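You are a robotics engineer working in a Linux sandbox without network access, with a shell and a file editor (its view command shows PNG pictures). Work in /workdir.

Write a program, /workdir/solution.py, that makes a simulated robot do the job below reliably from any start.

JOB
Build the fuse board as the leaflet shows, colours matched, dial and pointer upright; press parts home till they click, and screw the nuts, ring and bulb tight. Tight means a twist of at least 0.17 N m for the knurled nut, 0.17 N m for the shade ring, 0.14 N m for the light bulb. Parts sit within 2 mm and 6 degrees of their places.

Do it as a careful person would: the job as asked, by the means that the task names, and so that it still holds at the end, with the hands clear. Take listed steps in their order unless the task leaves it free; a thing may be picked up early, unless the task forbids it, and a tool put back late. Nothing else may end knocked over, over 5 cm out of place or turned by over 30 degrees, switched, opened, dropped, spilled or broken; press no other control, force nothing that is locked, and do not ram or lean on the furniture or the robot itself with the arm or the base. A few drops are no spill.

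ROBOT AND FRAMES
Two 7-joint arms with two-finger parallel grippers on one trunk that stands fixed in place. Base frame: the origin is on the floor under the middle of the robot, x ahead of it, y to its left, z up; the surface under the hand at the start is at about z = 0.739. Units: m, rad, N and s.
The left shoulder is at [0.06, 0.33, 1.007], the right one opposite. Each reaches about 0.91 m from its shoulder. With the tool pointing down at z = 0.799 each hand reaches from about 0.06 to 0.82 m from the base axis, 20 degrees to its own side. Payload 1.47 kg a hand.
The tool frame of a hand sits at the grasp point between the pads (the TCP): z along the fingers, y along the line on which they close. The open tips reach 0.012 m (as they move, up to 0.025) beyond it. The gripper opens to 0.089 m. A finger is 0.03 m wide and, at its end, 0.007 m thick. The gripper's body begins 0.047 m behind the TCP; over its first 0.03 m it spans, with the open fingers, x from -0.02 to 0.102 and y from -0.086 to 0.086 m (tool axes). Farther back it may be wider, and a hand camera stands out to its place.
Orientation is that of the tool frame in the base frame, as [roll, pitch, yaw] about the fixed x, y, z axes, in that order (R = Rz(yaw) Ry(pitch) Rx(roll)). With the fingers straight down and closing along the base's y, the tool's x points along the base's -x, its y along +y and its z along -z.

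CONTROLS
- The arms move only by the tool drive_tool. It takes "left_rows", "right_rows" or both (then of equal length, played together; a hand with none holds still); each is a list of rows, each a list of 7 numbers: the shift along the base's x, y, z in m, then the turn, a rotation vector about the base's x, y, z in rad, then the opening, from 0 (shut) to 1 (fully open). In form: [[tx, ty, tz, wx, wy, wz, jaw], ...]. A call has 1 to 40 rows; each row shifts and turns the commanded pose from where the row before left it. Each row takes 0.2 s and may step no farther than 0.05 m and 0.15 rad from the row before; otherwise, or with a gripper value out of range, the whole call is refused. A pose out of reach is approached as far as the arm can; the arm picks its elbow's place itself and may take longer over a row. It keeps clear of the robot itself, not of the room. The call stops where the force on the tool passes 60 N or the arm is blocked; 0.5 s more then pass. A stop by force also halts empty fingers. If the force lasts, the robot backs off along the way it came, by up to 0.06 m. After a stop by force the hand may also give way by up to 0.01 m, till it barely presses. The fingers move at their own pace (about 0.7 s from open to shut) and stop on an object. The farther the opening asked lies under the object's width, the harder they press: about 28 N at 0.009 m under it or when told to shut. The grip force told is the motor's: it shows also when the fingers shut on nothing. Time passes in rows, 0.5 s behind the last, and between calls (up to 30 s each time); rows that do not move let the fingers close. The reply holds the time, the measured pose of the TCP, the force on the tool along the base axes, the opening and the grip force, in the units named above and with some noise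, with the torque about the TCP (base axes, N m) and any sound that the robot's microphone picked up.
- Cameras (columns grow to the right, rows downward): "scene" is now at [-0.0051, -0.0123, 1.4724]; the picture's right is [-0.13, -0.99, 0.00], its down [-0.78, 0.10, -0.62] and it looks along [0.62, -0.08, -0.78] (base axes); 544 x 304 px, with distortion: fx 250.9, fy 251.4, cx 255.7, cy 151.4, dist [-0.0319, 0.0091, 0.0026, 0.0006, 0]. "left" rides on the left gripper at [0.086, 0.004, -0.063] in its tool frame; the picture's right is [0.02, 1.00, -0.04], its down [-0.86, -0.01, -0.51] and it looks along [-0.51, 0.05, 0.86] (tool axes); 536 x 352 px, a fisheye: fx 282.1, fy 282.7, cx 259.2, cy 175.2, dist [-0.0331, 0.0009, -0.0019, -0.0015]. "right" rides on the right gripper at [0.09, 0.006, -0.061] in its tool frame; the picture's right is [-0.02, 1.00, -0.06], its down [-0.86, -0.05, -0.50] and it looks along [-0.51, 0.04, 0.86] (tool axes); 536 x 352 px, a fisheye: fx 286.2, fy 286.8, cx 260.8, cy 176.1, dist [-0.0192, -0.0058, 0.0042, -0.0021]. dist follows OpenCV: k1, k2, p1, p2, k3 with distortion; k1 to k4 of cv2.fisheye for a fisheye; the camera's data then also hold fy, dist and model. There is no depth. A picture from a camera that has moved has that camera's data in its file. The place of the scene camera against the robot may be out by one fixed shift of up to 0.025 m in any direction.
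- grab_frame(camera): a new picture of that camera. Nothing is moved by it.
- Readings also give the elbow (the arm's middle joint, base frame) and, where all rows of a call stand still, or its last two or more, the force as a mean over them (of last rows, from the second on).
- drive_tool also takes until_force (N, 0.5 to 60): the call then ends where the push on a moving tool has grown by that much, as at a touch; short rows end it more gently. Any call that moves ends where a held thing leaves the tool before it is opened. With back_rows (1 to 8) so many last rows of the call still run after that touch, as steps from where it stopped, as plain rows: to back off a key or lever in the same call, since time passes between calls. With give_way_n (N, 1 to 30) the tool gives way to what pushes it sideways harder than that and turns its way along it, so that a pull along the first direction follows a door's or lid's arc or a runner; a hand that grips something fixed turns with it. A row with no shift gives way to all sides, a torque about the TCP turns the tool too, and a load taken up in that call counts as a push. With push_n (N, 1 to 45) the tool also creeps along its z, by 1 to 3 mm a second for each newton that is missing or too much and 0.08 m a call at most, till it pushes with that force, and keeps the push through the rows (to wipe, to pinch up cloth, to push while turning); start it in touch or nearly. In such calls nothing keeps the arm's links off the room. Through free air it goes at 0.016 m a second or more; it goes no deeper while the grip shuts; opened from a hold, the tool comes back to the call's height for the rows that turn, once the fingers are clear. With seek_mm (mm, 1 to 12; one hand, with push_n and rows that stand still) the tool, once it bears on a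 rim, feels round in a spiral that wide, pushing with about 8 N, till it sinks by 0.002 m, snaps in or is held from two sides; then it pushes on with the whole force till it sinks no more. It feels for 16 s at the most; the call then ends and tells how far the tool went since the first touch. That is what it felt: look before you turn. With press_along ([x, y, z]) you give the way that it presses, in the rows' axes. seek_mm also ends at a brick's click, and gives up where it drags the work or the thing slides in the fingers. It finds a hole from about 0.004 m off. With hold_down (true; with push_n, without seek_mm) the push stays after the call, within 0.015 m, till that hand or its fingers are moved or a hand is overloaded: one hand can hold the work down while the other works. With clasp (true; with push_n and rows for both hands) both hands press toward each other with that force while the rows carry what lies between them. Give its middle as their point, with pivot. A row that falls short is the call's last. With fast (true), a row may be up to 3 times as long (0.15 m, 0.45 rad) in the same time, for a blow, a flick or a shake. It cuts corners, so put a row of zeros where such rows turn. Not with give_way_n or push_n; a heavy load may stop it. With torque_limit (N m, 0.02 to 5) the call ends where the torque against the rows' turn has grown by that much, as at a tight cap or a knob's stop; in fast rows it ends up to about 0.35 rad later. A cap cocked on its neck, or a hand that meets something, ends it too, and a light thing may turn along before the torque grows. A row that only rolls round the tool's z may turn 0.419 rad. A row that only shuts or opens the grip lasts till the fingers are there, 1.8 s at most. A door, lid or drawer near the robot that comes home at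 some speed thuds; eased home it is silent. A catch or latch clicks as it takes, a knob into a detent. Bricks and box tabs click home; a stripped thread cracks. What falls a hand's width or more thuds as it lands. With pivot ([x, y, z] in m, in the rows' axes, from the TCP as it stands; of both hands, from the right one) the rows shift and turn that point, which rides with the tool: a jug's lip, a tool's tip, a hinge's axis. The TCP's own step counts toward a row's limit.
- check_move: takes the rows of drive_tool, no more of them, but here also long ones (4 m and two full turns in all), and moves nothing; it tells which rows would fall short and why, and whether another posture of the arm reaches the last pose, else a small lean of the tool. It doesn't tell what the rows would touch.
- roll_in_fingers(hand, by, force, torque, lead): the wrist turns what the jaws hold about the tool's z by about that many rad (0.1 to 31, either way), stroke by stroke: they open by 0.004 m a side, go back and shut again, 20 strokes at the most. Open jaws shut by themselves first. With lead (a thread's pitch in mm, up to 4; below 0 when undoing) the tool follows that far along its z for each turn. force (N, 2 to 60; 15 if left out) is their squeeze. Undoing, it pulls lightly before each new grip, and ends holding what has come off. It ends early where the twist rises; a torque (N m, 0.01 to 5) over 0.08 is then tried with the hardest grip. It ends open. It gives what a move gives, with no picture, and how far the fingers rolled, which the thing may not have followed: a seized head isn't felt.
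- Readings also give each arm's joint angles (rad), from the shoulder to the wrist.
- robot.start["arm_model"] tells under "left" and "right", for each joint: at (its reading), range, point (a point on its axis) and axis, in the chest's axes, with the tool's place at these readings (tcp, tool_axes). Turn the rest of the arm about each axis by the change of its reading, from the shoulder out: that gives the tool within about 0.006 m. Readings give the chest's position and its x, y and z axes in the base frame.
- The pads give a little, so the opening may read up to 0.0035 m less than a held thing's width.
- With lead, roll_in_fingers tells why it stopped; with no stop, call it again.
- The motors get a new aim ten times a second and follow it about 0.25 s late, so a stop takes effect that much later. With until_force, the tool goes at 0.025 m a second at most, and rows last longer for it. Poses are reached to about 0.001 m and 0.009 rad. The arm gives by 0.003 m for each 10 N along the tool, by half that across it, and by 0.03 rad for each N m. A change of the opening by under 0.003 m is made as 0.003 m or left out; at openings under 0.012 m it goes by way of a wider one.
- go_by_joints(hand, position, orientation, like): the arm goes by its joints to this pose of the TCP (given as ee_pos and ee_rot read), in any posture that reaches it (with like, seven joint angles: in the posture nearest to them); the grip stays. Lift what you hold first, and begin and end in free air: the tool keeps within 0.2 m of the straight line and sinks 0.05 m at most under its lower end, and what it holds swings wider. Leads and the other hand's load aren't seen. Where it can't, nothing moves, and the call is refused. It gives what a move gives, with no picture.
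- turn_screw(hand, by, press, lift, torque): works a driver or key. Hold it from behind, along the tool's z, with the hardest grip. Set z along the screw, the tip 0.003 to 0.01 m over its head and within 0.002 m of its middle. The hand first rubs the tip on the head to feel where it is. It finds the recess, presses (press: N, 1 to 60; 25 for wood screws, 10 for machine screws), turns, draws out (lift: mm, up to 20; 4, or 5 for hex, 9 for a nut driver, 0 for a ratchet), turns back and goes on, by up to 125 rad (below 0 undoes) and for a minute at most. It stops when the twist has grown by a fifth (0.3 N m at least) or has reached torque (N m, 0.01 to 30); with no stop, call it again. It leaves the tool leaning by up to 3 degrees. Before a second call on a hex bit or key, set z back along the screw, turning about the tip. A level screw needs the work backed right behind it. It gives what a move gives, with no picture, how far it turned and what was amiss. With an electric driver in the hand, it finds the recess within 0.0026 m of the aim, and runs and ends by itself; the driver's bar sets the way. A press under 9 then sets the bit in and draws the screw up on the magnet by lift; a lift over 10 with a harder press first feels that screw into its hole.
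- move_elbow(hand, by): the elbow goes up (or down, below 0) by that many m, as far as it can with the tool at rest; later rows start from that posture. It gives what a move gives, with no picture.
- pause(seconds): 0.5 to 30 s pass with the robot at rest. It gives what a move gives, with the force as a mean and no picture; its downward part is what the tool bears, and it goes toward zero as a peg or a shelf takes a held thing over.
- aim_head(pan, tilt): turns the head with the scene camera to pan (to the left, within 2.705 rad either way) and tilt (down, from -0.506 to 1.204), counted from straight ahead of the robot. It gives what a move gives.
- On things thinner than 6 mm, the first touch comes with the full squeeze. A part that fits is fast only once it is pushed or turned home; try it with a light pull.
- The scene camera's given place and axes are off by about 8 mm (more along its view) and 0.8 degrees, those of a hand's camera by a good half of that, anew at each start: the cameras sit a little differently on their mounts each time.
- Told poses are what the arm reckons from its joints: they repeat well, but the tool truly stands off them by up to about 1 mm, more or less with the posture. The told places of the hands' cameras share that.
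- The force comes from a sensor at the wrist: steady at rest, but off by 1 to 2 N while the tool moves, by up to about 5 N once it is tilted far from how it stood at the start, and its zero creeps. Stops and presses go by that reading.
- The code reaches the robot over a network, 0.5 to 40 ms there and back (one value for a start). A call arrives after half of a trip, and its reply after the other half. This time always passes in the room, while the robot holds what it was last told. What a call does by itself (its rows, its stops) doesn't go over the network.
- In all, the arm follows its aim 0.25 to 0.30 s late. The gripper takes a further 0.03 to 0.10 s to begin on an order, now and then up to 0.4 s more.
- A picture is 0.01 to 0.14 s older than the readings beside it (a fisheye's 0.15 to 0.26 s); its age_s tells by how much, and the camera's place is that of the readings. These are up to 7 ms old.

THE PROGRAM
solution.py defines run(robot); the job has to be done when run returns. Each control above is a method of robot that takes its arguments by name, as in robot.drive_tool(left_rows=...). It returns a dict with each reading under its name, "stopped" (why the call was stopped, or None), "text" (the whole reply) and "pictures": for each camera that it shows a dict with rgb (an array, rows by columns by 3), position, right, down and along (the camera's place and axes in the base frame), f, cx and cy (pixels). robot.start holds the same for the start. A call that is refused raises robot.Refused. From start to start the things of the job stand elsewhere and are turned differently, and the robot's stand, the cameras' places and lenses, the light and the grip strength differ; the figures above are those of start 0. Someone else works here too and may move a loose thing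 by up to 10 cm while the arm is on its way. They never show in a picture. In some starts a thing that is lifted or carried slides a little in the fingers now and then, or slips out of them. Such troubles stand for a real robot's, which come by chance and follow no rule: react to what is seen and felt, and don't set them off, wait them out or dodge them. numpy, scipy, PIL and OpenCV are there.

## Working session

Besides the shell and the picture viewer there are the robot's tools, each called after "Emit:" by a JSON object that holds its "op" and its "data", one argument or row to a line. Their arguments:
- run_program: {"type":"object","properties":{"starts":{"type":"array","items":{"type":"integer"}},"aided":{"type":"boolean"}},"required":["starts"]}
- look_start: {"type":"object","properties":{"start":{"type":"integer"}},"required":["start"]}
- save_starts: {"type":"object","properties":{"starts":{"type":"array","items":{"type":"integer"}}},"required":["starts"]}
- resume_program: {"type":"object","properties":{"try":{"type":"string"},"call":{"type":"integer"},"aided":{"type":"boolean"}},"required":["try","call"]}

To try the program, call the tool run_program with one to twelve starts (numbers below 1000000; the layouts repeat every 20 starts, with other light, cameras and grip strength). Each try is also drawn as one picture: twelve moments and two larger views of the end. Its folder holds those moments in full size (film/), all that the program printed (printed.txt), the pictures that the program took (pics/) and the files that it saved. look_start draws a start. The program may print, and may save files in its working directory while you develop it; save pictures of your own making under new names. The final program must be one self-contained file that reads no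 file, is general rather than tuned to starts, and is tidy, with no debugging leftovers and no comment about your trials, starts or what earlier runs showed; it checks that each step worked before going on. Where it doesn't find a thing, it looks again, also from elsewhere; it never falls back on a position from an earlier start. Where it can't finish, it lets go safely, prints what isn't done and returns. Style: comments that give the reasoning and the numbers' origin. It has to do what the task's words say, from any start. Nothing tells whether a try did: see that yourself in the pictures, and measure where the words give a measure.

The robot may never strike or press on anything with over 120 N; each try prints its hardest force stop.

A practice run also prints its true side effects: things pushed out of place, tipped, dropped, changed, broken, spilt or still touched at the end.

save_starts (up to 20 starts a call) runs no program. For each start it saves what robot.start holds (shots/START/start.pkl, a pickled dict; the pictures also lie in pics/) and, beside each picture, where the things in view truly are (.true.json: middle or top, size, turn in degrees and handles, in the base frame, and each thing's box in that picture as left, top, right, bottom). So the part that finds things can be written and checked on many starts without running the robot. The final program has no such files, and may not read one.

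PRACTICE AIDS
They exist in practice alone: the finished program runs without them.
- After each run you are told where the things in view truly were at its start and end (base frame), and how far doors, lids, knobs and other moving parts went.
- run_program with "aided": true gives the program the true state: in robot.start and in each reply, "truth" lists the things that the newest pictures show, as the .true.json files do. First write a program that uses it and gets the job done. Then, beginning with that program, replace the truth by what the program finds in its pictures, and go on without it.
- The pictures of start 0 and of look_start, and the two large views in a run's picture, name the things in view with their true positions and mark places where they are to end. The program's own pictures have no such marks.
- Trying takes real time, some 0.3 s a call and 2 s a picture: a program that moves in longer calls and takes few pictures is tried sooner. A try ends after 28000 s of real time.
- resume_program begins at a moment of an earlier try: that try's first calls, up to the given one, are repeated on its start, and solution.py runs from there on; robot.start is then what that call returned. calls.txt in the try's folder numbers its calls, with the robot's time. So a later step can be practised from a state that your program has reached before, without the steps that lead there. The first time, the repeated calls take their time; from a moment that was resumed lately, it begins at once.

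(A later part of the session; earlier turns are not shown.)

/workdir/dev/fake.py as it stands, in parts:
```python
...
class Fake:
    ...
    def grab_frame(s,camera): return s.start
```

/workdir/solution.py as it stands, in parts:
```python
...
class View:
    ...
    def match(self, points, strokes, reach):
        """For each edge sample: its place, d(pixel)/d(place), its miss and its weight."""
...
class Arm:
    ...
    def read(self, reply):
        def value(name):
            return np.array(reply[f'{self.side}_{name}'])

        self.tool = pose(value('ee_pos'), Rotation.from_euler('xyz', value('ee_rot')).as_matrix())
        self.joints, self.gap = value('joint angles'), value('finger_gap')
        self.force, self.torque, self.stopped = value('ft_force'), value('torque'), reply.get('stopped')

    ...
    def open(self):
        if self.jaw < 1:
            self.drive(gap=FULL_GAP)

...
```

View /workdir/runs/045_start127/film.png

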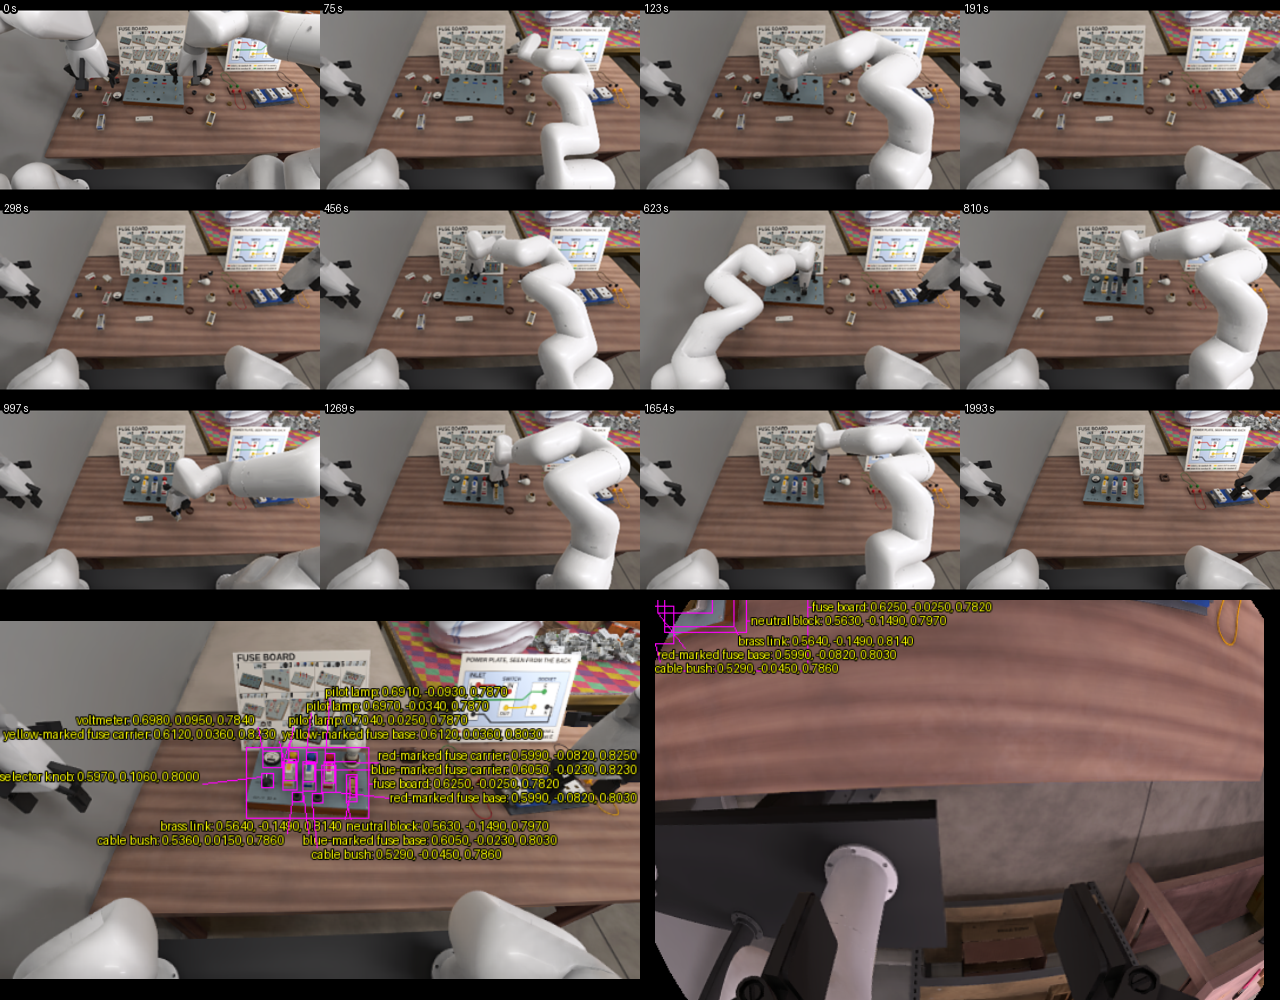

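```bash
cd /workdir && cat src/f_arm.py
```

```text
# ---------------------------------------------------------------------------------------------
# Moving one arm.

TOUCH = 4       # N; the force reads up to 2 N off while the tool moves
SLACK = 0.012   # the open fingers stand so much wider than the part
STROKE = 0.022  # what a 30 mm pad has to spare
DRAG = 0.06     # N m; a thread that runs free takes less


def raised(T, height):
    return pose(height * Z) @ T


def tool_down(yaw, lean=0.0):
    """The tool pointing down with its camera towards yaw, its fingers leaning to that side."""
    return turn(yaw * Z) @ turn(np.pi * X) @ turn(lean * Y)


class Ear:
    """A part snaps as it goes home, and pops if it comes out again."""

    def __init__(self):
        self.clicks = 0         # beyond those of the finished parts; below 0, one of them is loose
        self.popped_at = None

    def hear(self, reply, tool):
        heard = ' '.join(line for line in reply['text'].splitlines() if line.startswith('heard'))
        self.clicks += heard.count('snap') - heard.count('pop')
        if 'pop' in heard:
            self.popped_at = tool


class Arm:
    def __init__(self, robot, side, bench, ear):
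        self.robot, self.side, self.bench, self.ear, self.other = robot, side, bench, ear, None
        # The left elbow has to lean away from the wall.
        self.swivels = (0.3, 0.7, 1.1) if side == 'left' else (0.0,)
        self.jaw, self.camera_error = 1.0, np.eye(4)
        self.bias = 0.0         # how much higher than the pictures tell this arm finds things by touch
        self.read(robot.start)
        self.parked = self.joints
        self.camera = inverse(self.tool) @ self.view(robot.start).told

    def read(self, reply):
        def value(name):
            return np.array(reply[f'{self.side}_{name}'])

        self.tool = pose(value('ee_pos'), Rotation.from_euler('xyz', value('ee_rot')).as_matrix())
        self.joints, self.gap = value('joint angles'), value('finger_gap')
        self.force, self.torque, self.stopped = value('ft_force'), value('torque'), reply.get('stopped')

    def ask(self, control, **arguments):
        try:
            reply = getattr(self.robot, control)(**arguments)
        except self.robot.Refused as refusal:
            say('REFUSED', self.side, arguments, self.joints)  # DEV
            raise Trouble(f'{control} was refused ({refusal})') from None
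        self.ear.hear(reply, self.tool)
        return reply

    def call(self, control, **arguments):
        reply = self.ask(control, **arguments)
        self.read(reply)
        log_call(self, reply, control, arguments)  # DEV

    def view(self, reply):
        return View(reply['pictures'][self.side], self.side, self.tool, self.gap, self.camera_error)

    def look(self):
        # A picture is up to 0.26 s old, so the arm has to stand first.
        self.drive()
        reply = self.ask('grab_frame', camera=self.side)
        log_picture(self, reply)  # DEV
        return self.view(reply)

    def drive(self, shift=(0, 0, 0), spin=(0, 0, 0), gap=None, step=0.03, rows=1, **options):
        """A straight move in equal rows."""
        if gap is not None:
            self.jaw = float(np.clip(gap / FULL_GAP, 0, 1))
        rows = int(max(rows, np.ceil(np.linalg.norm(shift) / step), np.ceil(np.linalg.norm(spin) / 0.1)))
        rows = min(rows, 40)
        row = [*map(float, np.r_[shift, spin] / rows), self.jaw]
        self.call('drive_tool', **{self.side + '_rows': [row] * rows}, **options)

    def open(self):
        if self.jaw < 1:
            self.drive(gap=FULL_GAP)

    def move(self, goal, **options):
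        self.drive(goal[:3, 3] - self.tool[:3, 3], turn_of(goal @ inverse(self.tool)), **options)

    def reach(self, goal, **options):
        """Moves to a pose, and takes out the millimetre by which a move falls short."""
        for _ in range(3):
            self.move(goal, **options)
            if self.stopped or distance(self.tool, goal) < 0.3 * MM:
                break
        if self.stopped or distance(self.tool, goal) > 3 * MM:
            raise Trouble('the hand was held up')

    def feel_to(self, goal, slowly=0.008):
        """Goes down to a pose, the last stretch slowly; a touch ends it. Tells the way left."""
        for short, step in ((slowly, 0.005), (0, 0.002)):
            if self.tool[2, 3] > goal[2, 3] + short + 0.3 * MM:
                self.move(raised(goal, short), step=step, until_force=TOUCH)
                if self.stopped:
                    break
        return self.tool[2, 3] - goal[2, 3]

    def rise_to(self, height):
        for _ in range(2):
            if self.tool[2, 3] < height - 3 * MM:
                self.drive((height - self.tool[2, 3]) * Z, step=0.02)

    def press(self, force, enough, seek=False):
        """From a touch, bears down with a growing force till enough() holds; then eases off.

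        The arm gives by 0.5 mm for each newton, and outwards by half of that. So each step aims
        towards the shoulder, and yields to the side force, which would else shove the board away.
        With seek, the tool then slides round in a widening spiral, to find a hole close by.
        """
        zero, aim = self.force, self.tool[:3, 3].copy()
        slant = 0.45 * unit((SHOULDER[self.side] - aim) * (1, 1, 0)) - Z

        def shifts():
            for _ in range(20):
                load = self.force - zero
                if load[2] > force - 1:
                    break
                # The robot gives up a move that lags its aim by 4 cm, so far out the rest is one shove.
                if np.linalg.norm(lag := aim - self.tool[:3, 3]) > 0.026:
                    yield lag * min(1.1, force / max(1, load[2]) - 1)
                    break
                yield (min(6, 0.6 * (force - load[2]) + 0.5) * slant + 0.5 * load * (1, 1, 0)) * MM
            if seek:
                spiral = np.tile(circle(6), (3, 1)) * np.linspace(1.3, 4, 18)[:, None] * MM
                yield from np.diff(spiral, axis=0, prepend=0, append=0)

        for shift in shifts():
            aim += shift
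            self.drive(shift, step=0.05, rows=1 + (np.linalg.norm(shift) < 0.008))
            if self.stopped or enough():
                break
        for _ in range(8):
            load = self.force - zero
            if load[2] < 2 and np.linalg.norm(load) < 4:
                break
            self.drive((-0.55 * max(0, load[2]) * slant + 0.4 * load * (1, 1, 0)) * MM, step=0.01)

    def stroke(self, count, force):
        """Turns the round part between the open fingers clockwise, each pad stroking it in turn.

        It takes count strokes and a few more, till they drag; with no count the pads only touch.
        It ends centred on the part, as felt.
        """
        self.drive(rows=4)
        zero, middle = self.force, self.tool
        across, sides = middle[:3, 1], {1: SLACK / 2, -1: -SLACK / 2}
        along = cross(Z, across) * (count > 0)

        def go(side, aside):
            self.move(nudged(middle, side * STROKE / 2 * along + aside * across), step=0.004)

        go(-1, 0)
        for number in range(count + 6 if count else 2):
            side = (-1) ** number
            go(-side, sides[side] - side * 2 * MM)
            # The arm only follows in steps of a millimetre.
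            for _ in range(8):
                if side * (zero - self.force) @ across > force:
                    break
                self.drive(side * 1.05 * MM * across)
            else:
                break
            self.drive(side * STROKE * along, step=0.004)
            sides[side] = (self.tool - middle)[:3, 3] @ across
            say('stroke', number, 'at %.1f N %.1f drag %.1f' % (sides[side] / MM, side * (zero - self.force) @ across, side * (zero - self.force) @ along))  # DEV
            drag = side * (zero - self.force) @ along
            self.drive(-side * 4 * MM * across)
            if (number >= count and drag > force + 1) or self.ear.clicks < 0:
                break
        centre = nudged(middle, np.mean(list(sides.values())) * across)
        for _ in range(8):
            self.move(centre)
            if abs((self.tool - centre)[:3, 3] @ across) < 0.2 * MM:
                break

    def winding(self, wanted):
        """How far the wrist has to roll back to have this much left to turn clockwise.

        Driven past its stop, it would swing the elbow out instead and drag the work along.
        """
        return max(0, self.joints[6] * JOINT_SIGN[self.side][6] + wanted - JOINT_HIGH[6])

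    def twist(self, torque, width, axis):
        """Grips the part between the fingers gently and turns it on by degrees. Tells whether it bore the twist.

        As far as the pads hold, it goes on to 0.09 N m more: that much only comes at the thread's end.
        """
        self.drive(gap=width + 4 * MM, rows=4)
        zero, twists, borne = self.torque[2], [0.0], 0
        self.drive(gap=width + 0.3 * MM)
        self.drive(gap=0)
        while len(twists) < (60 if max(twists) > DRAG else 13) and borne < torque + 0.09:
            if self.ear.clicks < 0 or self.winding(0.05):
                break
            # Against the thread's end, each 0.01 rad adds 0.3 N m.
            angle = 0.03 if len(twists) > 2 and twists[-1] < DRAG else 0.012 if twists[-1] < 0.36 else 0
            self.drive(spin=-angle * Z, pivot=((axis - self.tool[:3, 3]) * (1, 1, 0)).tolist())
            twists.append(self.torque[2] - zero)
            borne = max(borne, min(twists[-2:]))        # a single reading may be off
        self.drive(gap=width + SLACK)
        say('twists', *np.round(twists[1:], 2))  # DEV
        return borne >= torque

    def postures(self, tools, rise=0.0):
        """Joint angles for each pose raised by rise, from where the arm can go straight down to it.

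        They are NaN where there are none that keep the links clear. The other arm counts as parked.
        """
        joints = np.full((len(tools), 7), np.nan)
        for bend, swivel in itertools.product((1, -1), self.swivels):
            wanted, below = np.flatnonzero(np.isnan(joints[:, 0])), None
            for height in sorted({0, rise}):
                found = joint_angles(self.side, raised(tools[wanted], height), swivel, bend)
                # With a nearly straight wrist, a short move of the tool would whirl the forearm.
                good = np.abs(found[:, 5]) > 0.2
                if below is not None:
                    good &= np.abs(found - below).max(1) < 0.7
                good[good] = self.bench.arm_room(self, found[good], self.other.parked) > 0
                wanted, below = wanted[good], found[good]
            joints[wanted] = below
        return joints

    def rooms(self, joints, load):
        """What the links, the gripper and the load have to spare on their way, for each posture."""
        tools, bench = link_frames(self.side, joints)[2], self.bench
        points = carried(tools, np.vstack([finger_points(self.gap)[:20], *load]))
        return (bench.arm_room(self, joints, self.other.joints), bench.hand_room(tools, self.gap, 1) - 0.012,
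                bench.headroom(points, 1).min(1) - 0.012,
                points[..., 2].min(1) - bench.top - 0.06)       # a part may have been moved unseen

    def way_is_clear(self, start, end, load):
        joints = np.linspace(start, end, 3 + int(np.abs(end - start).max() / 0.06))
        tools = link_frames(self.side, joints)[2]
        # An end that is already tight may be left, or reached, without coming any closer.
        free = all(room.min() > min(0, room[0], room[-1]) - 2 * MM for room in self.rooms(joints, load))
        path = tools[:, :3, 3]
        line = np.linspace(path[0], path[-1], 20)
        astray = np.linalg.norm(path[:, None] - line, axis=2).min(1).max()
        return free and astray < 0.18 and path[:, 2].min() > line[:, 2].min() - 0.04

    def routes(self, joints, load):
        """Clear ways to a posture, as lists of way points: the fewest and the lowest first."""
        start, goal = self.joints, link_frames(self.side, joints)[2][0]
        if self.way_is_clear(start, joints, load):
            yield []
        halfway = link_frames(self.side, (start + joints) / 2)[2][0]
        ready = pose(SHOULDER[self.side] * (1, 0.5, 1) + (0.36, 0, 0.03))
        tools = [nudged(T, lift * Z + back * unit(SHOULDER[self.side] - T[:3, 3]))
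                 for lift, back in ((0.03, 0), (0.06, 0), (0.1, 0.02), (0.17, 0.08))
                 for T in (halfway, self.tool, goal)]
        ways = self.postures(np.array(tools + [ready @ tool_down(yaw) for yaw in (0, -1.6, 1.6)]))
        ways = np.vstack([(start + joints) / 2, ways[~np.isnan(ways[:, 0])]])
        # Close to the wall the elbow needs a detour too; postures picked by chance provide it.
        for count in (0, 150, 600):
            tries = np.vstack([ways, np.linspace(start, joints, count) + CHANCE.normal(0, 0.4, (count, 7))])
            tries = tries[within_limits(tries * JOINT_SIGN[self.side]) & (np.min(self.rooms(tries, load), 0) > 0)]
            detours = np.linalg.norm(tries - start, axis=1) + np.linalg.norm(tries - joints, axis=1)
            tries = tries[np.argsort(link_frames(self.side, tries)[2][:, 2, 3] + 0.05 * detours)]
            firsts = [q for q in tries if self.way_is_clear(start, q, load)]
            yield from ([q] for q in firsts if self.way_is_clear(q, joints, load))
            lasts = [q for q in tries if self.way_is_clear(q, joints, load)]
            pairs = sorted(itertools.product(firsts, lasts), key=lambda pair: np.linalg.norm(pair[0] - pair[1]))
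            yield from (pair for pair in pairs[:300] if self.way_is_clear(*pair, load))

    def swing_to(self, joints):
        """Goes straight by the joints. What the robot refuses as a whole, it mostly takes in short pieces."""
        def accepted(q):
            T = link_frames(self.side, q)[2][0]
            try:
                self.call('go_by_joints', hand=self.side, position=T[:3, 3].tolist(), like=q.tolist(),
                          orientation=Rotation.from_matrix(T[:3, :3]).as_euler('xyz').tolist())
            except Trouble:
                return False
            if self.stopped:
                raise Trouble('the way was cut short')
            return True

        if not accepted(joints):
            pieces = np.linspace(self.joints, joints, 2 + int(np.abs(joints - self.joints).max() / 0.35))[1:]
            if not [accepted(q) for q in pieces][-1] and np.abs(joints - self.joints).max() < 0.45:
                self.reach(link_frames(self.side, joints)[2][0], until_force=3 * TOUCH)
        if np.abs(joints - self.joints).max() >= 0.45:
            raise Trouble('the arm did not get there')

    def travel(self, joints, load=()):
        """Goes to a posture on a clear way. load: points of a held part, in the tool's frame."""
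        start = self.joints
        for stops in itertools.islice(self.routes(joints, load), 3):
            with contextlib.suppress(Trouble):
                for q in [*stops, joints]:
                    self.swing_to(q)
                    if len(load) and self.gap < 5 * MM:
                        break
                else:
                    return
            if self.joints is not start:
                raise Trouble('the way was cut short')
        raise Trouble('there is no clear way')

    def go_to_best(self, tools, costs):
        """Goes to the cheapest of these poses that it can, counting the joints' way as a cost."""
        joints = self.postures(tools)
        costs = costs + 0.04 * np.abs(joints - self.joints).max(1)
        costs[np.isnan(costs) | (self.bench.hand_room(tools, FULL_GAP, 1) < 0.02)] = np.inf
        for i in np.argsort(costs)[:min(6, np.isfinite(costs).sum())]:
            with contextlib.suppress(Trouble):
                return self.travel(joints[i])
        raise Trouble('no pose within reach')

    def park(self):
        """Draws the hand back before its own shoulder, out of the other's way."""
        side = np.sign(SHOULDER[self.side][1])
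        places = [(0.3, side * y, 1.08) for y in (0.48, 0.42, 0.36, 0.3, 0.24)]
        if np.linalg.norm(self.tool[:3, 3] - places, axis=1).min() > 0.01:
            self.go_to_best(np.array([pose(at) @ tool_down(0) for at in places]), np.arange(5.0))
        self.parked = self.joints

    def look_at(self, point, span, jitter=0.0):
        """A picture of a point, from as steeply above and as near to span away as the arm can."""
        tools, costs = [], []
        outward = np.arctan2(*(point - SHOULDER[self.side])[1::-1])
        for slant, yaw in [(0, 0), *itertools.product((0.2, 0.4, 0.6, 0.8), (-0.5, 0, 0.5))]:
            sight = pose(point) @ tool_down(outward + yaw, slant)
            for roll, farther in itertools.product(np.arange(-3, 5) * np.pi / 4, (0, 0.04, 0.08, 0.13)):
                # The picture's up is the tool's x.
                tools.append(sight @ pose(-(span + farther) * Z) @ turn((roll + np.pi / 2) * Z))
                costs.append(slant ** 2 + 3 * farther + 0.02 * abs(roll))
        stale = [distance(T, self.tool @ self.camera) < 0.06 for T in tools]
        self.go_to_best(np.array(tools) @ inverse(self.camera), costs + jitter * (CHANCE.random(len(costs)) + stale))
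        self.open()
        return self.look()
```

```bash
cd /workdir && cat src/g_kinds.py; cat dev/dev_log.py; cat dev/presses.py; cat dev/only.py
```

```text
# ---------------------------------------------------------------------------------------------
# The kinds of parts: how each can lie, how it looks then, and how it can be held.

ROUND, HALF_TURN, ONE_WAY = 0, 2, 1      # symmetry about the upright axis
PIXEL = 1.5 * MM                         # of a template
BUSH, LAMP, KNOB, METER = 'cable bush', 'pilot lamp', 'selector knob', 'voltmeter'
BASE, CARRIER, BLOCK, LINK = 'fuse base', 'fuse carrier', 'neutral block', 'brass link'
NUT, HOLDER, RING, BULB, STAND = 'knurled nut', 'lamp holder', 'shade ring', 'light bulb', 'bulb stand'
STUDS = 'studs'


class Pinch:
    """All ways for the pads to close on a part along one axis, as tool poses in the part's frame."""

    def __init__(self, shape, axis, width, middle):
        cloud = np.vstack([shape.edges[:, :3], shape.skin[:, :3]])
        across = (cloud - middle) @ axis
        wider = cloud[np.abs(across) > width / 2 + 0.5 * MM]
        faces = [cloud[np.abs(across - side * width / 2) < 0.16 * MM] for side in (-1, 1)]
        x, tip = np.mgrid[-10:10.1:2.5, -12:16.1:1].reshape(2, -1, 1) * MM
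        down = X if axis[2] else -Z
        tools, costs, leans = [], [], []
        for number, (y, lean) in enumerate(itertools.product((axis, -axis), np.arange(0, 360, 7.5) * DEG)):
            frame = pose(middle, np.c_[cross(y, down), y, down]) @ turn(lean * Y)
            # How far the points reach in from the edges of a pad, which is 30 mm wide.
            foul, *holds = (np.minimum(15 * MM - np.abs(p[:, 0] - x), tip - p[:, 2]).max(1, initial=-1) / MM
                            for p in (apply(inverse(frame), points) for points in (wider, *faces)))
            hold = np.minimum(*holds)
            good = (hold > 3.5) & (foul < -1.2)
            shifts = np.tile(np.eye(4), (good.sum(), 1, 1))
            shifts[:, 0, 3:], shifts[:, 2, 3:] = x[good], tip[good] - fingertip(width)
            tools.append(frame @ shifts)
            costs.append(0.02 * (10 - hold[good]).clip(0) ** 2 + (12 * abs(x) + 6 * abs(tip - 4 * MM))[good, 0])
            leans.append(np.full(good.sum(), number))
        self.tools, self.costs, self.leans = map(np.concatenate, (tools, costs, leans))
        self.width = width


class Kind:
    def __init__(self, name, drawing, scale, symmetry, pinches, tips, lies=0):
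        """pinches: (axis, width, middle) of the places where the part can be held.

        tips: (axis, degrees) by which it can lie tipped over; lies: how it usually does.
        """
        self.name, self.shape, self.symmetry, self.lies = name, drawing.scaled(scale), symmetry, lies
        self.rests = [self.resting(turn(axis * angle * DEG)) for axis, angle in ((Z, 0), *tips)]
        self.pinches = [Pinch(self.shape, axis, width * scale * MM, middle * scale * MM)
                        for axis, width, middle in pinches]
        self.templates = {}

    def resting(self, T):
        """The part, turned as in T, on the plane z = 0 with its middle over the origin."""
        T = pose(-T[:3, :3] @ self.shape.middle, T[:3, :3])
        return nudged(T, -apply(T, self.shape.outer)[:, 2].min() * Z)

    def looks(self, rest, slant):
        """Poses and templates for an eye that leans by slant towards x.

        A template lists (layer, row, column) of 40 skin, 40 edge and 16 background samples.
        """
        if (rest, slant) not in self.templates:
            axes = turn(slant * Y)[:3, :3]
            eye = 0.28 * axes[:, 2] + AIM_HEIGHT * Z

            def flat(points):
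                p = (points - eye) @ axes
                return p[:, :2] * -0.28 / p[:, 2:] / PIXEL

            def evenly(weights):
                return np.searchsorted(np.cumsum(weights) / weights.sum(), np.arange(0.5, 40) / 40)

            steps = 2 * int(self.shape.radius / (2 * MM))
            yaws = np.arange(steps) * 2 * np.pi / steps
            if abs(self.rests[rest][2, 2]) > 0.99:
                yaws = yaws[:steps // self.symmetry if self.symmetry else 1]
            poses, templates = [turn(yaw * Z) @ self.rests[rest] for yaw in yaws], []
            for T in poses:
                skin, areas, paints = self.shape.skin_seen(apply(inverse(T), eye))
                points, strokes = self.shape.edges_seen(apply(inverse(T), eye))
                edges = flat(apply(T, points))
                ways = flat(apply(T, points + strokes)) - edges
                layers = EDGE_LAYER + np.round(np.arctan2(*ways.T) * 6 / np.pi) % 6
                templates.append(np.vstack([
                    np.c_[paints, flat(apply(T, skin))][evenly(areas)],
                    np.c_[layers, edges][evenly(np.linalg.norm(ways, axis=1))],
                    np.c_[np.full(16, GROUND), around(edges, 4 * MM / PIXEL)]]))
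            self.templates[rest, slant] = poses, np.round(templates).astype('i4')
        return self.templates[rest, slant]


def around(points, margin):
    """Sixteen points just outside the convex outline of these."""
    hull = cv2.convexHull((points[:, None] + margin * circle(8)[:, :2]).reshape(-1, 2).astype('f4'))[:, 0]
    hull = np.vstack([hull, hull[0]])
    along = np.r_[0, np.cumsum(np.linalg.norm(np.diff(hull, axis=0), axis=1))]
    return np.stack([np.interp(np.arange(16) / 16 * along[-1], along, c) for c in hull.T], 1)


def make_kinds(scale):
    side, over = (Y, 90), (Y, 180)
    return {name: Kind(name, drawing, scale, *rest) for name, drawing, *rest in (
        (BUSH, draw_bush(), ROUND, [(Y, 26.6, 16 * Z), (Z, 21.4, 10.7 * Z)], [side, (Y, 70), over]),
        (LAMP, draw_lamp(), ROUND, [(Y, 29, 23 * Z), (Y, 25.9, 30 * Z), (Z, 37.6, 18.8 * Z)],
         [(Y, 79), (Y, 102), over], 1),
        (KNOB, draw_knob(), ONE_WAY, [(X, 11, 13 * Z), (Y, 34, 2 * Y + 13 * Z), (Y, 36, Y + 8 * Z), (X, 34, 2 * Z)],
         [(Y, 121), (Y, -121), (X, 96), (X, -70), over]),
        (METER, draw_meter(), ONE_WAY, [(Y, 54, 26 * Z), (Y, 45, 10 * Z)], [side, (Y, 77), over]),
        (BASE, draw_base(), HALF_TURN, [(X, 32, 19 * Z), (Y, 78, 14 * Z), (Z, 28.2, 14.1 * Z)],
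         [side, over, (X, 90)]),
        (CARRIER, draw_carrier(), HALF_TURN, [(X, 18.4, 29 * Z), (Y, 63, 18.5 * Z), (Z, 39, 19.5 * Z)],
         [side, (Y, 76), (Y, 103), over], 1),
        (BLOCK, draw_block(), HALF_TURN, [(X, 26, 9 * Z), (Z, 18, 9 * Z)], [side]),
        (LINK, draw_link(), HALF_TURN, [(X, 16, 6 * Z), (Z, 11.8, 5.9 * Z)], [side, over]),
        (NUT, draw_nut(), ROUND, [(Y, 24.5, 11 * Z), (Z, 17.7, 8.85 * Z)], [side, over, (Y, 43)]),
        (HOLDER, draw_holder(), ROUND, [(Y, 32.1, 35 * Z), (Y, 54, 13 * Z)], [(Y, 110), (Y, 42), side, over]),
        (RING, draw_ring(), ROUND, [(Y, 42.5, 8 * Z)], [side]),
        (BULB, draw_bulb(), ROUND, [(Y, 44.9, 51 * Z), (Z, 73.1, 36.55 * Z)], [(Y, 78)], 1),
        (STAND, draw_stand(), HALF_TURN, [], []),
        (STUDS, draw_studs(), HALF_TURN, [(Y, 69.7, 15 * Z)], []))}


import pickle, time, os
np.set_printoptions(precision=4, suppress=True, linewidth=200)
PLAIN = ('clock', 'left_', 'right_', 'chest', 'head pan', 'left joints', 'right joints', 'stops so far', 'stopped in row', 'hardest press')
T0 = time.time()
NPIC = [0]
def say(*a):
    print('   ', *a, flush=True)
SCENE = []
def log_call(arm, rep, control, k):
    arm.reply = rep
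    extra = [l for l in rep['text'].split('\n') if not l.startswith(PLAIN)]
    opts = {a: b for a, b in k.items() if a not in ('left_rows', 'right_rows', 'hand', 'position', 'orientation', 'like')}
    rows = k.get(arm.side + '_rows')
    if rows: opts['d'] = (np.array(rows)[:, :3].sum(0) / MM).round(1).tolist()
    if 'like' in k and np.abs(arm.joints - k['like']).max() > 0.1: opts['DQ'] = (arm.joints - k['like']).round(2).tolist()
    stop = (rep['stopped'] or '').split(';')[0].replace('the force on the tool changed by as much as was asked', 'FORCE')
    print('%6.1f' % rep['clock'], arm.side[0], control[:5], *['%s=%s' % o for o in opts.items()], (arm.tool[:3, 3] / MM).round(1).tolist(), 'F', rep[arm.side + '_ft_force'],
          'g%.1f' % (arm.gap / MM), stop, *extra, flush=True)
def log_picture(arm, reply):
    with open('log.pkl', 'ab') as f:
        pickle.dump((arm.side, reply, arm.reply, arm.camera_error), f)
    say('picture', NPIC[0], 'real %.0f cpu %.0f' % (time.time() - T0, time.process_time())); NPIC[0] += 1
    arm.truth = reply.get('truth', [])
    TRUTH[:] = arm.truth
TRUTH = []
def check(view, kind, T):
    p = apply(T, kind.shape.middle)
    c = [t for t in TRUTH if kind.name in t['name']]
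    if not c: return ''
    t = min(c, key=lambda t: np.linalg.norm(p - t['centre']))
    d = (t['centre'] - p)
    return 'TRUE-est(tool) %s tilt %s yaw %s/%.0f' % ((d @ view.tool[:3, :3] / MM).round(1), t['tilt'], t['yaw'], np.arctan2(T[1, 0], T[0, 0]) / DEG)
import zlib, glob
ONLY = ()
class Recorder:
    def __init__(s, robot): s.robot, s.start, s.Refused, s.clock, s.n = robot, robot.start, robot.Refused, robot.start['clock'], 0
    def put(s, *item):
        with open('tape.pkl', 'ab') as f: pickle.dump(item, f)
    def __getattr__(s, control):
        def call(**k):
            s.n += 1
            try: rep = getattr(s.robot, control)(**k)
            except s.Refused as e:
                s.put(control, k, str(e)); raise
            s.clock = rep.get('clock', s.clock)
            s.put(control, k, NPIC[0] if control == 'grab_frame' else {a: b for a, b in rep.items() if a not in ('pictures', 'truth')})
            return rep
        return call
ARM_KEYS = 'bias jaw camera_error parked camera tool joints gap force torque stopped'.split()
def state_of(job):
    s, b = job.scene, job.bench
    return dict(clear=zlib.compress(b.clear.tobytes()), bench={k: getattr(b, k) for k in ('top', 'wall', 'wood')}, panel=s.finder.panel,
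                scene={k: v for k, v in vars(s).items() if k not in ('bench', 'finder', 'arms', 'parts', 'seats', 'doubts', 'built', 'kinds', 'done', 'ear')}, ear=dict(vars(s.ear)),
                seats=[(t.step.name, t.pose, t.colour) for t in s.seats], doubts=[(k.name, p) for k, p in s.doubts],
                parts=[dict(vars(p), kind=p.kind.name) for p in s.parts], arms=[{k: getattr(a, k) for k in ARM_KEYS} for a in s.arms],
                job={k: v for k, v in vars(job).items() if k not in ('scene', 'bench', 'ear')}, chance=CHANCE.bit_generator.state)
def job_of(d, robot, start):
    real, robot.start = robot.start, start
    s = Scene(robot); robot.start = real; b = s.bench; job = Job(s)
    b.clear = np.frombuffer(zlib.decompress(d['clear']), 'f4').reshape(MAP_SIZE).copy(); vars(b).update(d['bench']); s.finder.panel = d['panel']
    vars(s.ear).update(d.get('ear', {})); vars(s).update(d['scene']); vars(job).update(d['job']); CHANCE.bit_generator.state = d['chance']
    s.kinds, s.built = make_kinds(s.scale), draw_board().scaled(s.scale)
    for t in [Seat(step, place, s.scale) for step in STEPS for place in step.places]:
        m = [c for n, T, c in d['seats'] if n == t.step.name and np.allclose(T[:2], t.pose[:2], atol=2e-3)]
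        if m: t.colour = m[0]; s.seats.append(t)
        elif not ONLY or t.step.name in ONLY: s.built.join(s.kinds[t.step.name].shape, t.pose); s.done.append(t)
    s.doubts = [(s.kinds[n], p) for n, p in d['doubts']]
    for p in d['parts']:
        s.parts.append(Part(s.kinds[p['kind']], p['tints'], p['pose'])); vars(s.parts[-1]).update(p, kind=s.kinds[p['kind']])
    for a, v in zip(s.arms, d['arms']): vars(a).update(v)
    s.furnish()
    return job
_advance = Job.advance
def advance(job, step):
    r = job.scene.arms[0].robot
    if isinstance(r, Recorder): r.put('state', (r.n, r.clock, step.name), state_of(job))
    say('@ call', r.n)
    return _advance(job, step)
Job.advance = advance
def readlog(path):
    out = []
    with open(path, 'rb') as f:
        while True:
            try: out.append(pickle.load(f))
            except (EOFError, pickle.UnpicklingError): return out
def resumed(robot):
    for path in sorted(glob.glob('/workdir/runs/*/tape.pkl'))[::-1]:
        for item in readlog(path):
            if item[0] == 'state' and abs(item[1][1] - robot.start['clock']) < 2 and all(
                    np.allclose(a['tool'][:3, 3], robot.start[n + '_ee_pos'], atol=1e-3) for n, a in zip(SHOULDER, item[2]['arms'])):
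                job = job_of(item[2], robot, pickle.load(open('/workdir/shots/0/start.pkl', 'rb'))); SCENE.append(job.scene)
                try: job.build(); print('The fuse board is built.')
                except Trouble as e: print('Stopped:', e)
                return
    print('NO STATE')
_run = run
def run(robot):
    import traceback
    try:
        (resumed if robot.start['clock'] > 0 else _run)(Recorder(robot))
        sc = SCENE[0]; v = sc.overlook(sc.board[:3, 3], 0.25); say('FINAL picture', NPIC[0] - 1)
        for t in TRUTH:
            b = [t for t in TRUTH if t['name'] == 'fuse board'][0]
            B = pose((*b['centre'][:2], b['foot_top_z'][0])) @ turn(b['yaw'] * DEG * Z)
            say('END', t['name'], (apply(inverse(B), t['centre']) / MM / sc.scale).round(1), 'yaw', (t['yaw'] - b['yaw'] + 180) % 360 - 180, 'tilt', t['tilt'])
    except Exception: print(traceback.format_exc())
    print('\n' * 2500)
import sys,glob,re,collections
R=collections.defaultdict(list)
for d in sorted(sum([glob.glob('/workdir/runs/%s_start*'%r) for r in sys.argv[1:]],[])):
    L=[l.strip() for l in open(d+'/printed.txt') if l.strip()]; F=[];G=[];S=[]
    for l in L:
        if l.startswith('seated'): F=[];G=[];S=[]
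        m=re.search(r'F \[(.*?)\] g([\d.]+)',l)
        if m:
            f=[float(x) for x in m.group(1).split(',')]
            if 'until_force' in l or G: F.append(f[2]); G.append(float(m.group(2))); S.append((f[0]**2+f[1]**2)**.5)
        m=re.match(r'PRESS (.*) lean (\d+) touch (\S+) end (\S+) (\S+)',l)
        if m: R[m.group(1)].append('%s:%s%s>%s %.0fN%s%s%s'%(d.split('start')[1],'L%s '%m.group(2) if m.group(2)!='0' else '',m.group(3),m.group(4),max(F),' g+%.0f'%(max(G)-G[0]) if max(G)-G[0]>1 else '',' s%.0f'%max(S) if max(S)>7 else '',' !'+m.group(5) if m.group(5)!='0' else ''))
for k,v in R.items(): print(k,'|','; '.join(v))

ONLY = (HOLDER, RING, BULB)
_build = Job.build
def _only(self):
    self.scene.seats = [s for s in self.scene.seats if s.step.name in ONLY]
    _build(self)
Job.build = _only
STEPS = STEPS[-3:] + STEPS[:-3]
```

```bash
cd /workdir && cp -r src dev/src_045 && cp solution.py dev/final_045.py && python3 - <<'EOF'
import glob,re,collections
R=collections.defaultdict(list)
for d in sorted(glob.glob('runs/0[34]*_start*')):
    try: L=open(d+'/printed.txt').read().splitlines()
    except: continue
    if not any('is built' in l for l in L): continue
    for l in L:
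        m=re.match(r'\s*END (.*?) \[(.*?)\] yaw (\S+) tilt (\S+)',l)
        if m:
            n=m.group(1).split('marked ')[-1]; p=[float(x) for x in m.group(2).split()]
            if abs(p[0])<170 and abs(p[1])<115: R[n].append(p[2])
for k,v in R.items():
    v=sorted(v); print(k,len(v),v[:3],v[len(v)//2],v[-6:])
EOF
python3 dev/presses.py 043 044 | grep carrier | cut -c1-3000
python3 - <<'EOF'
import glob,json,re
for f in sorted(glob.glob('/workdir/runs/045_start127/pics/*.json'),key=lambda f:int(f.split('/')[-1].split('_')[0])):
    n=int(f.split('/')[-1].split('_')[0])
    if 480<n<1050:
        j=json.load(open(f)); print(f.split('/')[-1][:-5],[round(x,2) for x in j['position']],end='; ')
EOF
```

```text
fuse board 21 [33.8, 34.2, 34.4] 34.7 [35.0, 35.0, 35.0, 35.0, 35.0, 35.1]
neutral block 16 [48.3, 48.5, 48.5] 49.3 [49.4, 49.5, 49.6, 49.8, 49.8, 49.8]
brass link 16 [63.3, 63.4, 63.9] 64.3 [64.4, 64.6, 64.6, 64.6, 64.7, 64.8]
fuse base 48 [53.7, 53.7, 53.7] 54.1 [55.0, 55.0, 55.0, 55.1, 55.1, 55.1]
fuse carrier 48 [72.5, 72.5, 72.5] 73.1 [73.9, 73.9, 74.1, 74.1, 74.1, 74.2]
pilot lamp 48 [38.2, 38.2, 38.2] 39.0 [39.6, 39.6, 39.6, 39.8, 39.8, 39.8]
voltmeter 16 [36.2, 36.4, 36.4] 37.0 [37.1, 37.1, 37.1, 37.2, 37.2, 37.7]
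selector knob 16 [51.1, 51.1, 51.1] 51.7 [51.9, 51.9, 51.9, 52.0, 52.1, 52.2]
cable bush 32 [38.1, 38.1, 38.2] 39.0 [39.3, 39.3, 39.6, 39.6, 39.8, 39.8]
fuse carrier | 80:4.7>-0.3 7N; 80:5.0>-0.1 12N; 80:4.6>-0.0 8N; 81:9.7>-0.5 16N; 81:10.1>0.4 17N; 81:9.5>-0.1 13N; 83:5.0>-0.5 7N; 83:4.9>-0.3 7N; 83:5.3>-0.0 7N; 84:9.5>0.1 15N; 84:9.6>0.0 22N; 84:9.5>-0.3 16N; 85:9.6>0.5 16N; 85:9.1>-0.1 15N; 85:9.4>0.3 18N; 87:10.3>-0.3 8N; 87:4.8>-0.2 7N; 87:10.5>-0.1 9N; 89:4.8>-0.2 7N; 89:8.9>-0.3 9N; 89:9.0>0.1 10N; 93:9.1>-0.1 16N; 93:7.4>0.2 19N; 93:9.3>-0.2 16N; 94:11.3>0.9 20N; 94:10.8>-0.1 22N; 94:11.3>0.5 19N; 95:9.0>-0.3 14N s7; 95:5.5>-0.1 20N; 95:9.6>0.7 22N; 96:9.8>-0.3 29N; 96:9.8>1.0 21N; 96:9.1>-0.2 23N; 97:5.6>0.2 13N; 97:9.3>-0.1 17N; 97:9.3>0.0 16N; 100:9.8>0.4 21N; 100:9.6>0.1 27N; 100:10.1>0.2 28N; 101:8.9>-0.2 16N; 101:9.1>-0.5 17N; 101:9.2>0.0 15N; 102:5.1>-0.3 10N s7; 102:5.9>-0.1 12N; 102:5.1>0.0 6N; 106:9.0>-0.3 16N; 106:9.8>0.3 24N; 106:9.0>-0.3 12N; 108:9.5>-0.2 11N; 108:9.6>0.2 13N; 108:4.8>-0.4 9N; 110:9.1>-0.5 9N; 110:8.7>0.1 15N; 110:9.0>-0.1 16N; 111:10.4>0.6 30N; 111:9.8>0.3 22N; 111:10.3>0.2 27N; 112:10.2>0.2 29N; 112:10.3>0.0 23N; 112:9.8>0.4 23N; 113:5.0>-0.1 7N; 113:4.8>-0.1 8N; 113:5.0>-0.1 7N; 116:4.7>-0.3 10N; 116:5.5>0.1 7N; 116:5.0>-0.2 10N; 98:9.6>0.1 22N; 98:9.5>0.1 20N; 98:9.6>0.4 21N; 99:5.1>-0.7 12N; 99:5.0>-0.2 16N; 99:5.1>-0.2 9N
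489_left [0.6, 0.0, 0.95]; 507_right [0.44, -0.25, 0.92]; 514_right [0.44, -0.25, 0.84]; 518_right [0.6, -0.05, 0.96]; 528_right [0.6, -0.05, 0.95]; 544_right [0.41, 0.18, 0.9]; 551_right [0.41, 0.18, 0.82]; 555_right [0.6, -0.12, 0.95]; 567_right [0.6, -0.12, 0.94]; 587_left [0.69, 0.34, 0.85]; 605_right [0.25, -0.05, 0.94]; 611_right [0.25, -0.04, 0.86]; 615_right [0.69, -0.09, 1.0]; 629_right [0.69, -0.09, 0.98]; 649_left [0.45, 0.41, 0.96]; 666_left [0.33, -0.17, 0.94]; 672_left [0.33, -0.17, 0.86]; 676_left [0.7, 0.03, 1.0]; 688_left [0.33, -0.17, 0.94]; 694_left [0.33, -0.18, 0.86]; 698_left [0.7, 0.03, 1.0]; 712_left [0.7, 0.03, 0.98]; 730_left [0.8, 0.35, 0.93]; 747_right [0.38, -0.12, 0.96]; 763_right [0.46, -0.07, 0.94]; 769_right [0.46, -0.08, 0.86]; 774_right [0.69, -0.03, 1.0]; 786_right [0.46, -0.07, 0.94]; 792_right [0.46, -0.08, 0.86]; 796_right [0.69, -0.03, 1.0]; 812_right [0.69, -0.03, 0.98]; 832_right [0.41, 0.13, 0.92]; 838_right [0.41, 0.13, 0.84]; 843_right [0.65, -0.16, 0.96]; 853_right [0.65, -0.16, 0.93]; 863_right [0.77, -0.31, 0.92]; 870_right [0.77, -0.31, 0.84]; 874_right [0.65, -0.16, 0.98]; 884_right [0.65, -0.16, 0.95]; 894_right [0.86, -0.24, 0.96]; 902_right [0.84, -0.26, 0.96]; 919_right [0.23, 0.02, 0.93]; 925_right [0.24, 0.03, 0.85]; 929_right [0.61, -0.06, 0.99]; 961_right [0.66, -0.09, 0.96]; 971_right [0.59, -0.45, 0.93]; 977_right [0.59, -0.45, 0.85]; 981_right [0.58, -0.07, 0.99]; 1012_right [0.62, -0.13, 0.96]; 1022_right [0.63, -0.41, 0.95]; 1028_right [0.63, -0.41, 0.87]; 1032_right [0.66, -0.08, 0.98]; 1042_right [0.66, -0.08, 0.96]; 
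```

```bash
cd /workdir && sed -n 629,650p runs/045_start127/calls.txt && cat > solution.py <<'EOF'
def run(robot):
    print(robot.start['text'][:900])
    r = robot.grab_frame(camera='scene')
    for t in r['truth']:
        if 'carrier' in t['name'] or 'base' in t['name']: print(t)
EOF
```

```text
629 876.2 s drive_tool
630 877.6 s drive_tool
631 878.5 s drive_tool
632 880.0 s drive_tool
633 881.4 s drive_tool
634 882.5 s go_by_joints
635 883.2 s drive_tool
636 883.2 s grab_frame
637 884.7 s drive_tool
638 887.8 s drive_tool
639 890.3 s drive_tool
640 891.3 s drive_tool
641 892.0 s drive_tool
642 892.0 s grab_frame
643 893.4 s drive_tool
644 895.3 s go_by_joints
645 896.0 s drive_tool
646 896.1 s grab_frame
647 897.2 s drive_tool
648 898.1 s drive_tool
649 899.8 s drive_tool
650 900.7 s drive_tool
```

Emit:
{"op": "resume_program", "data": {
  "try": "045_start127",
  "call": 830,
  "aided": true
}}

```text
start 127: the program ran to its end; ended at 1132 s after 1 calls; force stops 0; side effects: none; picture: runs/046_start127/film.png
truly, at the start (base frame, m): fuse board middle [0.625, -0.024, 0.782], turned -96.0 degrees; neutral block middle [0.417, 0.04, 0.754], turned -178.0 degrees; brass link middle [0.694, -0.266, 0.751], turned -118.0 degrees; yellow-marked fuse base middle [0.404, -0.327, 0.76], turned 61.0 degrees; yellow-marked fuse carrier middle [0.462, 0.416, 0.759], turned -106.0 degrees; pilot lamp middle [0.66, 0.344, 0.76], turned -97.0 degrees; blue-marked fuse base middle [0.403, 0.275, 0.76], turned 93.0 degrees; blue-marked fuse carrier middle [0.749, 0.297, 0.759], turned -46.0 degrees; pilot lamp middle [0.602, 0.456, 0.76], turned -66.0 degrees; red-marked fuse base middle [0.565, 0.268, 0.76], turned -99.0 degrees; red-marked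 fuse carrier middle [0.771, 0.42, 0.759], turned -137.0 degrees; pilot lamp middle [0.727, 0.227, 0.76], turned -160.0 degrees; voltmeter middle [0.578, 0.205, 0.763], turned -87.0 degrees; selector knob middle [0.787, -0.432, 0.756], turned 27.0 degrees; cable bush middle [0.923, -0.318, 0.756], turned -119.0 degrees; cable bush middle [0.601, -0.276, 0.756], turned -21.0 degrees
truly, at the end (base frame, m): fuse board middle [0.624, -0.025, 0.782], turned -96.0 degrees; neutral block middle [0.563, -0.148, 0.798], turned 84.0 degrees; brass link middle [0.563, -0.149, 0.814], turned -97.0 degrees; yellow-marked fuse base middle [0.612, 0.036, 0.803], turned -96.0 degrees; yellow-marked fuse carrier middle [0.612, 0.036, 0.823], turned 83.0 degrees; pilot lamp middle [0.704, 0.026, 0.787], turned 35.0 degrees; blue-marked fuse base middle [0.605, -0.023, 0.803], turned 84.0 degrees; blue-marked fuse carrier middle [0.605, -0.023, 0.823], turned 84.0 degrees; pilot lamp middle [0.697, -0.033, 0.787], turned 105.0 degrees; red-marked fuse base middle [0.599, -0.082, 0.803], turned 84.0 degrees; red-marked fuse carrier middle [0.598, -0.082, 0.823], turned -96.0 degrees; pilot lamp middle [0.691, -0.092, 0.787], turned 156.0 degrees; voltmeter middle [0.698, 0.095, 0.784], turned -97.0 degrees; selector knob middle [0.597, 0.106, 0.8], turned -97.0 degrees; cable bush middle [0.536, 0.016, 0.786], turned -161.0 degrees; cable bush middle [0.529, -0.044, 0.786], turned 53.0 degrees
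clock: 1131.8
left_ee_pos: [0.3001, 0.4198, 1.0795]
left_ee_rot: [3.142, 0.002, 0.0]
left_ft_force: [0.4, 0.3, -0.1]
left_torque: [-0.03, 0.07, -0.01]
left_finger_gap: 0.0888
left_grasp_force: 0.1
left_joint angles: [-0.677, -0.78, 0.201, 2.346, 0.14, 1.567, -0.536]
left_elbow: [-0.0661, 0.216, 1.252]
right_ee_pos: [0.5631, -0.1482, 0.897]
right_ee_rot: [-3.136, 0.0, -0.107]
right_ft_force: [0.4, 0.5, 0.0]
right_torque: [-0.06, 0.06, 0.0]
right_finger_gap: 0.0
right_grasp_force: 22.1
right_joint angles: [0.344, 0.283, 0.002, 1.888, 0.003, 0.967, 0.45]
right_elbow: [0.1848, -0.2849, 1.2741]
right joints allow a turn about the tool's z of: [2.793, -3.665]
chest position: [0.0, 0.0002, 1.0069]
chest axes: [[1.0, 0.0, 0.0], [0.0, 1.0, 0.0], [0.0, 0.0, 1.0]]
head pan, tilt: [-0.016, 0.892]
{'name': 'yellow-marked fuse base', 'centre': [0.612, 0.036, 0.803], 'size': [0.035, 0.084, 0.03], 'yaw': -96.0, 'tilt': 0, 'foot_top_z': [0.788, 0.818]}
{'name': 'yellow-marked fuse carrier', 'centre': [0.612, 0.036, 0.823], 'size': [0.028, 0.068, 0.042], 'yaw': 83.0, 'tilt': 0, 'foot_top_z': [0.802, 0.844]}
{'name': 'blue-marked fuse base', 'centre': [0.605, -0.023, 0.803], 'size': [0.035, 0.084, 0.03], 'yaw': 84.0, 'tilt': 0, 'foot_top_z': [0.788, 0.818]}
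{'name': 'blue-marked fuse carrier', 'centre': [0.605, -0.023, 0.823], 'size': [0.028, 0.068, 0.042], 'yaw': 84.0, 'tilt': 0, 'foot_top_z': [0.802, 0.845]}
{'name': 'red-marked fuse base', 'centre': [0.599, -0.082, 0.803], 'size': [0.035, 0.084, 0.03], 'yaw': 84.0, 'tilt': 0, 'foot_top_z': [0.788, 0.818]}
{'name': 'red-marked fuse carrier', 'centre': [0.598, -0.082, 0.823], 'size': [0.028, 0.068, 0.042], 'yaw': -96.0, 'tilt': 0, 'foot_top_z': [0.802, 0.844]}
```

```bash
cd /workdir && awk '$1>830 && $4!="drive_tool"{printf "%s:%s(%s) ",$1,substr($4,1,4),$2}' runs/045_start127/calls.txt; python3 - <<'EOF'
import glob,json,re
print()
for f in sorted(glob.glob('/workdir/runs/045_start127/pics/*.json'),key=lambda f:int(f.split('/')[-1].split('_')[0])):
    n=int(f.split('/')[-1].split('_')[0])
    if 880<n:
        j=json.load(open(f)); print(f.split('/')[-1][:-5],[round(x,2) for x in j['position']],end='; ')
EOF
cat > solution.py <<'EOF'
def run(robot):
    r = robot.grab_frame(camera='scene')
    for t in r['truth']:
        if 'red' in t['name'] or 'nut' in t['name'] or 'holder' in t['name'] or 'ring' in t['name'] or 'bulb' in t['name']: print(t)
EOF
```

```text
835:go_b(1141.1) 837:grab(1141.9) 843:go_b(1151.7) 845:grab(1152.4) 851:go_b(1163.4) 852:go_b(1165.7) 859:go_b(1178.0) 861:grab(1178.7) 867:grab(1187.5) 869:go_b(1190.6) 871:grab(1191.4) 886:roll(1268.6) 887:roll(1328.1) 888:roll(1360.8) 901:grab(1372.9) 909:go_b(1386.1) 911:grab(1386.9) 917:grab(1395.7) 919:go_b(1399.3) 921:grab(1400.9) 936:roll(1477.7) 937:roll(1537.6) 938:roll(1570.9) 950:grab(1582.1) 958:go_b(1593.5) 960:grab(1594.3) 966:grab(1603.4) 968:go_b(1607.7) 970:grab(1608.5) 980:grab(1618.1) 996:go_b(1637.7) 998:grab(1638.5) 1004:grab(1647.8) 1006:go_b(1651.2) 1008:grab(1652.0) 1018:grab(1662.4) 1025:go_b(1674.2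) 1139:grab(1784.2) 1147:go_b(1798.0) 1149:grab(1798.7) 1155:go_b(1809.2) 1156:go_b(1811.4) 1162:go_b(1821.8) 1164:grab(1822.6) 1170:grab(1832.0) 1172:go_b(1834.3) 1173:go_b(1837.2) 1175:grab(1838.0) 1185:grab(1847.7) 1186:go_b(1849.9) 1193:go_b(1860.6) 1315:grab(1979.0) 1322:go_b(1992.8) 
884_right [0.65, -0.16, 0.95]; 894_right [0.86, -0.24, 0.96]; 902_right [0.84, -0.26, 0.96]; 919_right [0.23, 0.02, 0.93]; 925_right [0.24, 0.03, 0.85]; 929_right [0.61, -0.06, 0.99]; 961_right [0.66, -0.09, 0.96]; 971_right [0.59, -0.45, 0.93]; 977_right [0.59, -0.45, 0.85]; 981_right [0.58, -0.07, 0.99]; 1012_right [0.62, -0.13, 0.96]; 1022_right [0.63, -0.41, 0.95]; 1028_right [0.63, -0.41, 0.87]; 1032_right [0.66, -0.08, 0.98]; 1042_right [0.66, -0.08, 0.96]; 1060_right [0.46, -0.14, 0.92]; 1066_right [0.47, -0.14, 0.84]; 1070_right [0.64, -0.08, 0.97]; 1081_right [0.64, -0.08, 0.95]; 1203_right [0.76, -0.17, 0.95]; 1213_right [0.78, -0.37, 0.92]; 1228_right [0.46, 0.0, 0.9]; 1234_right [0.46, 0.0, 0.82]; 1240_right [0.67, -0.14, 1.06]; 1250_right [0.67, -0.14, 1.06]; 1381_right [0.76, -0.17, 1.02]; 
```

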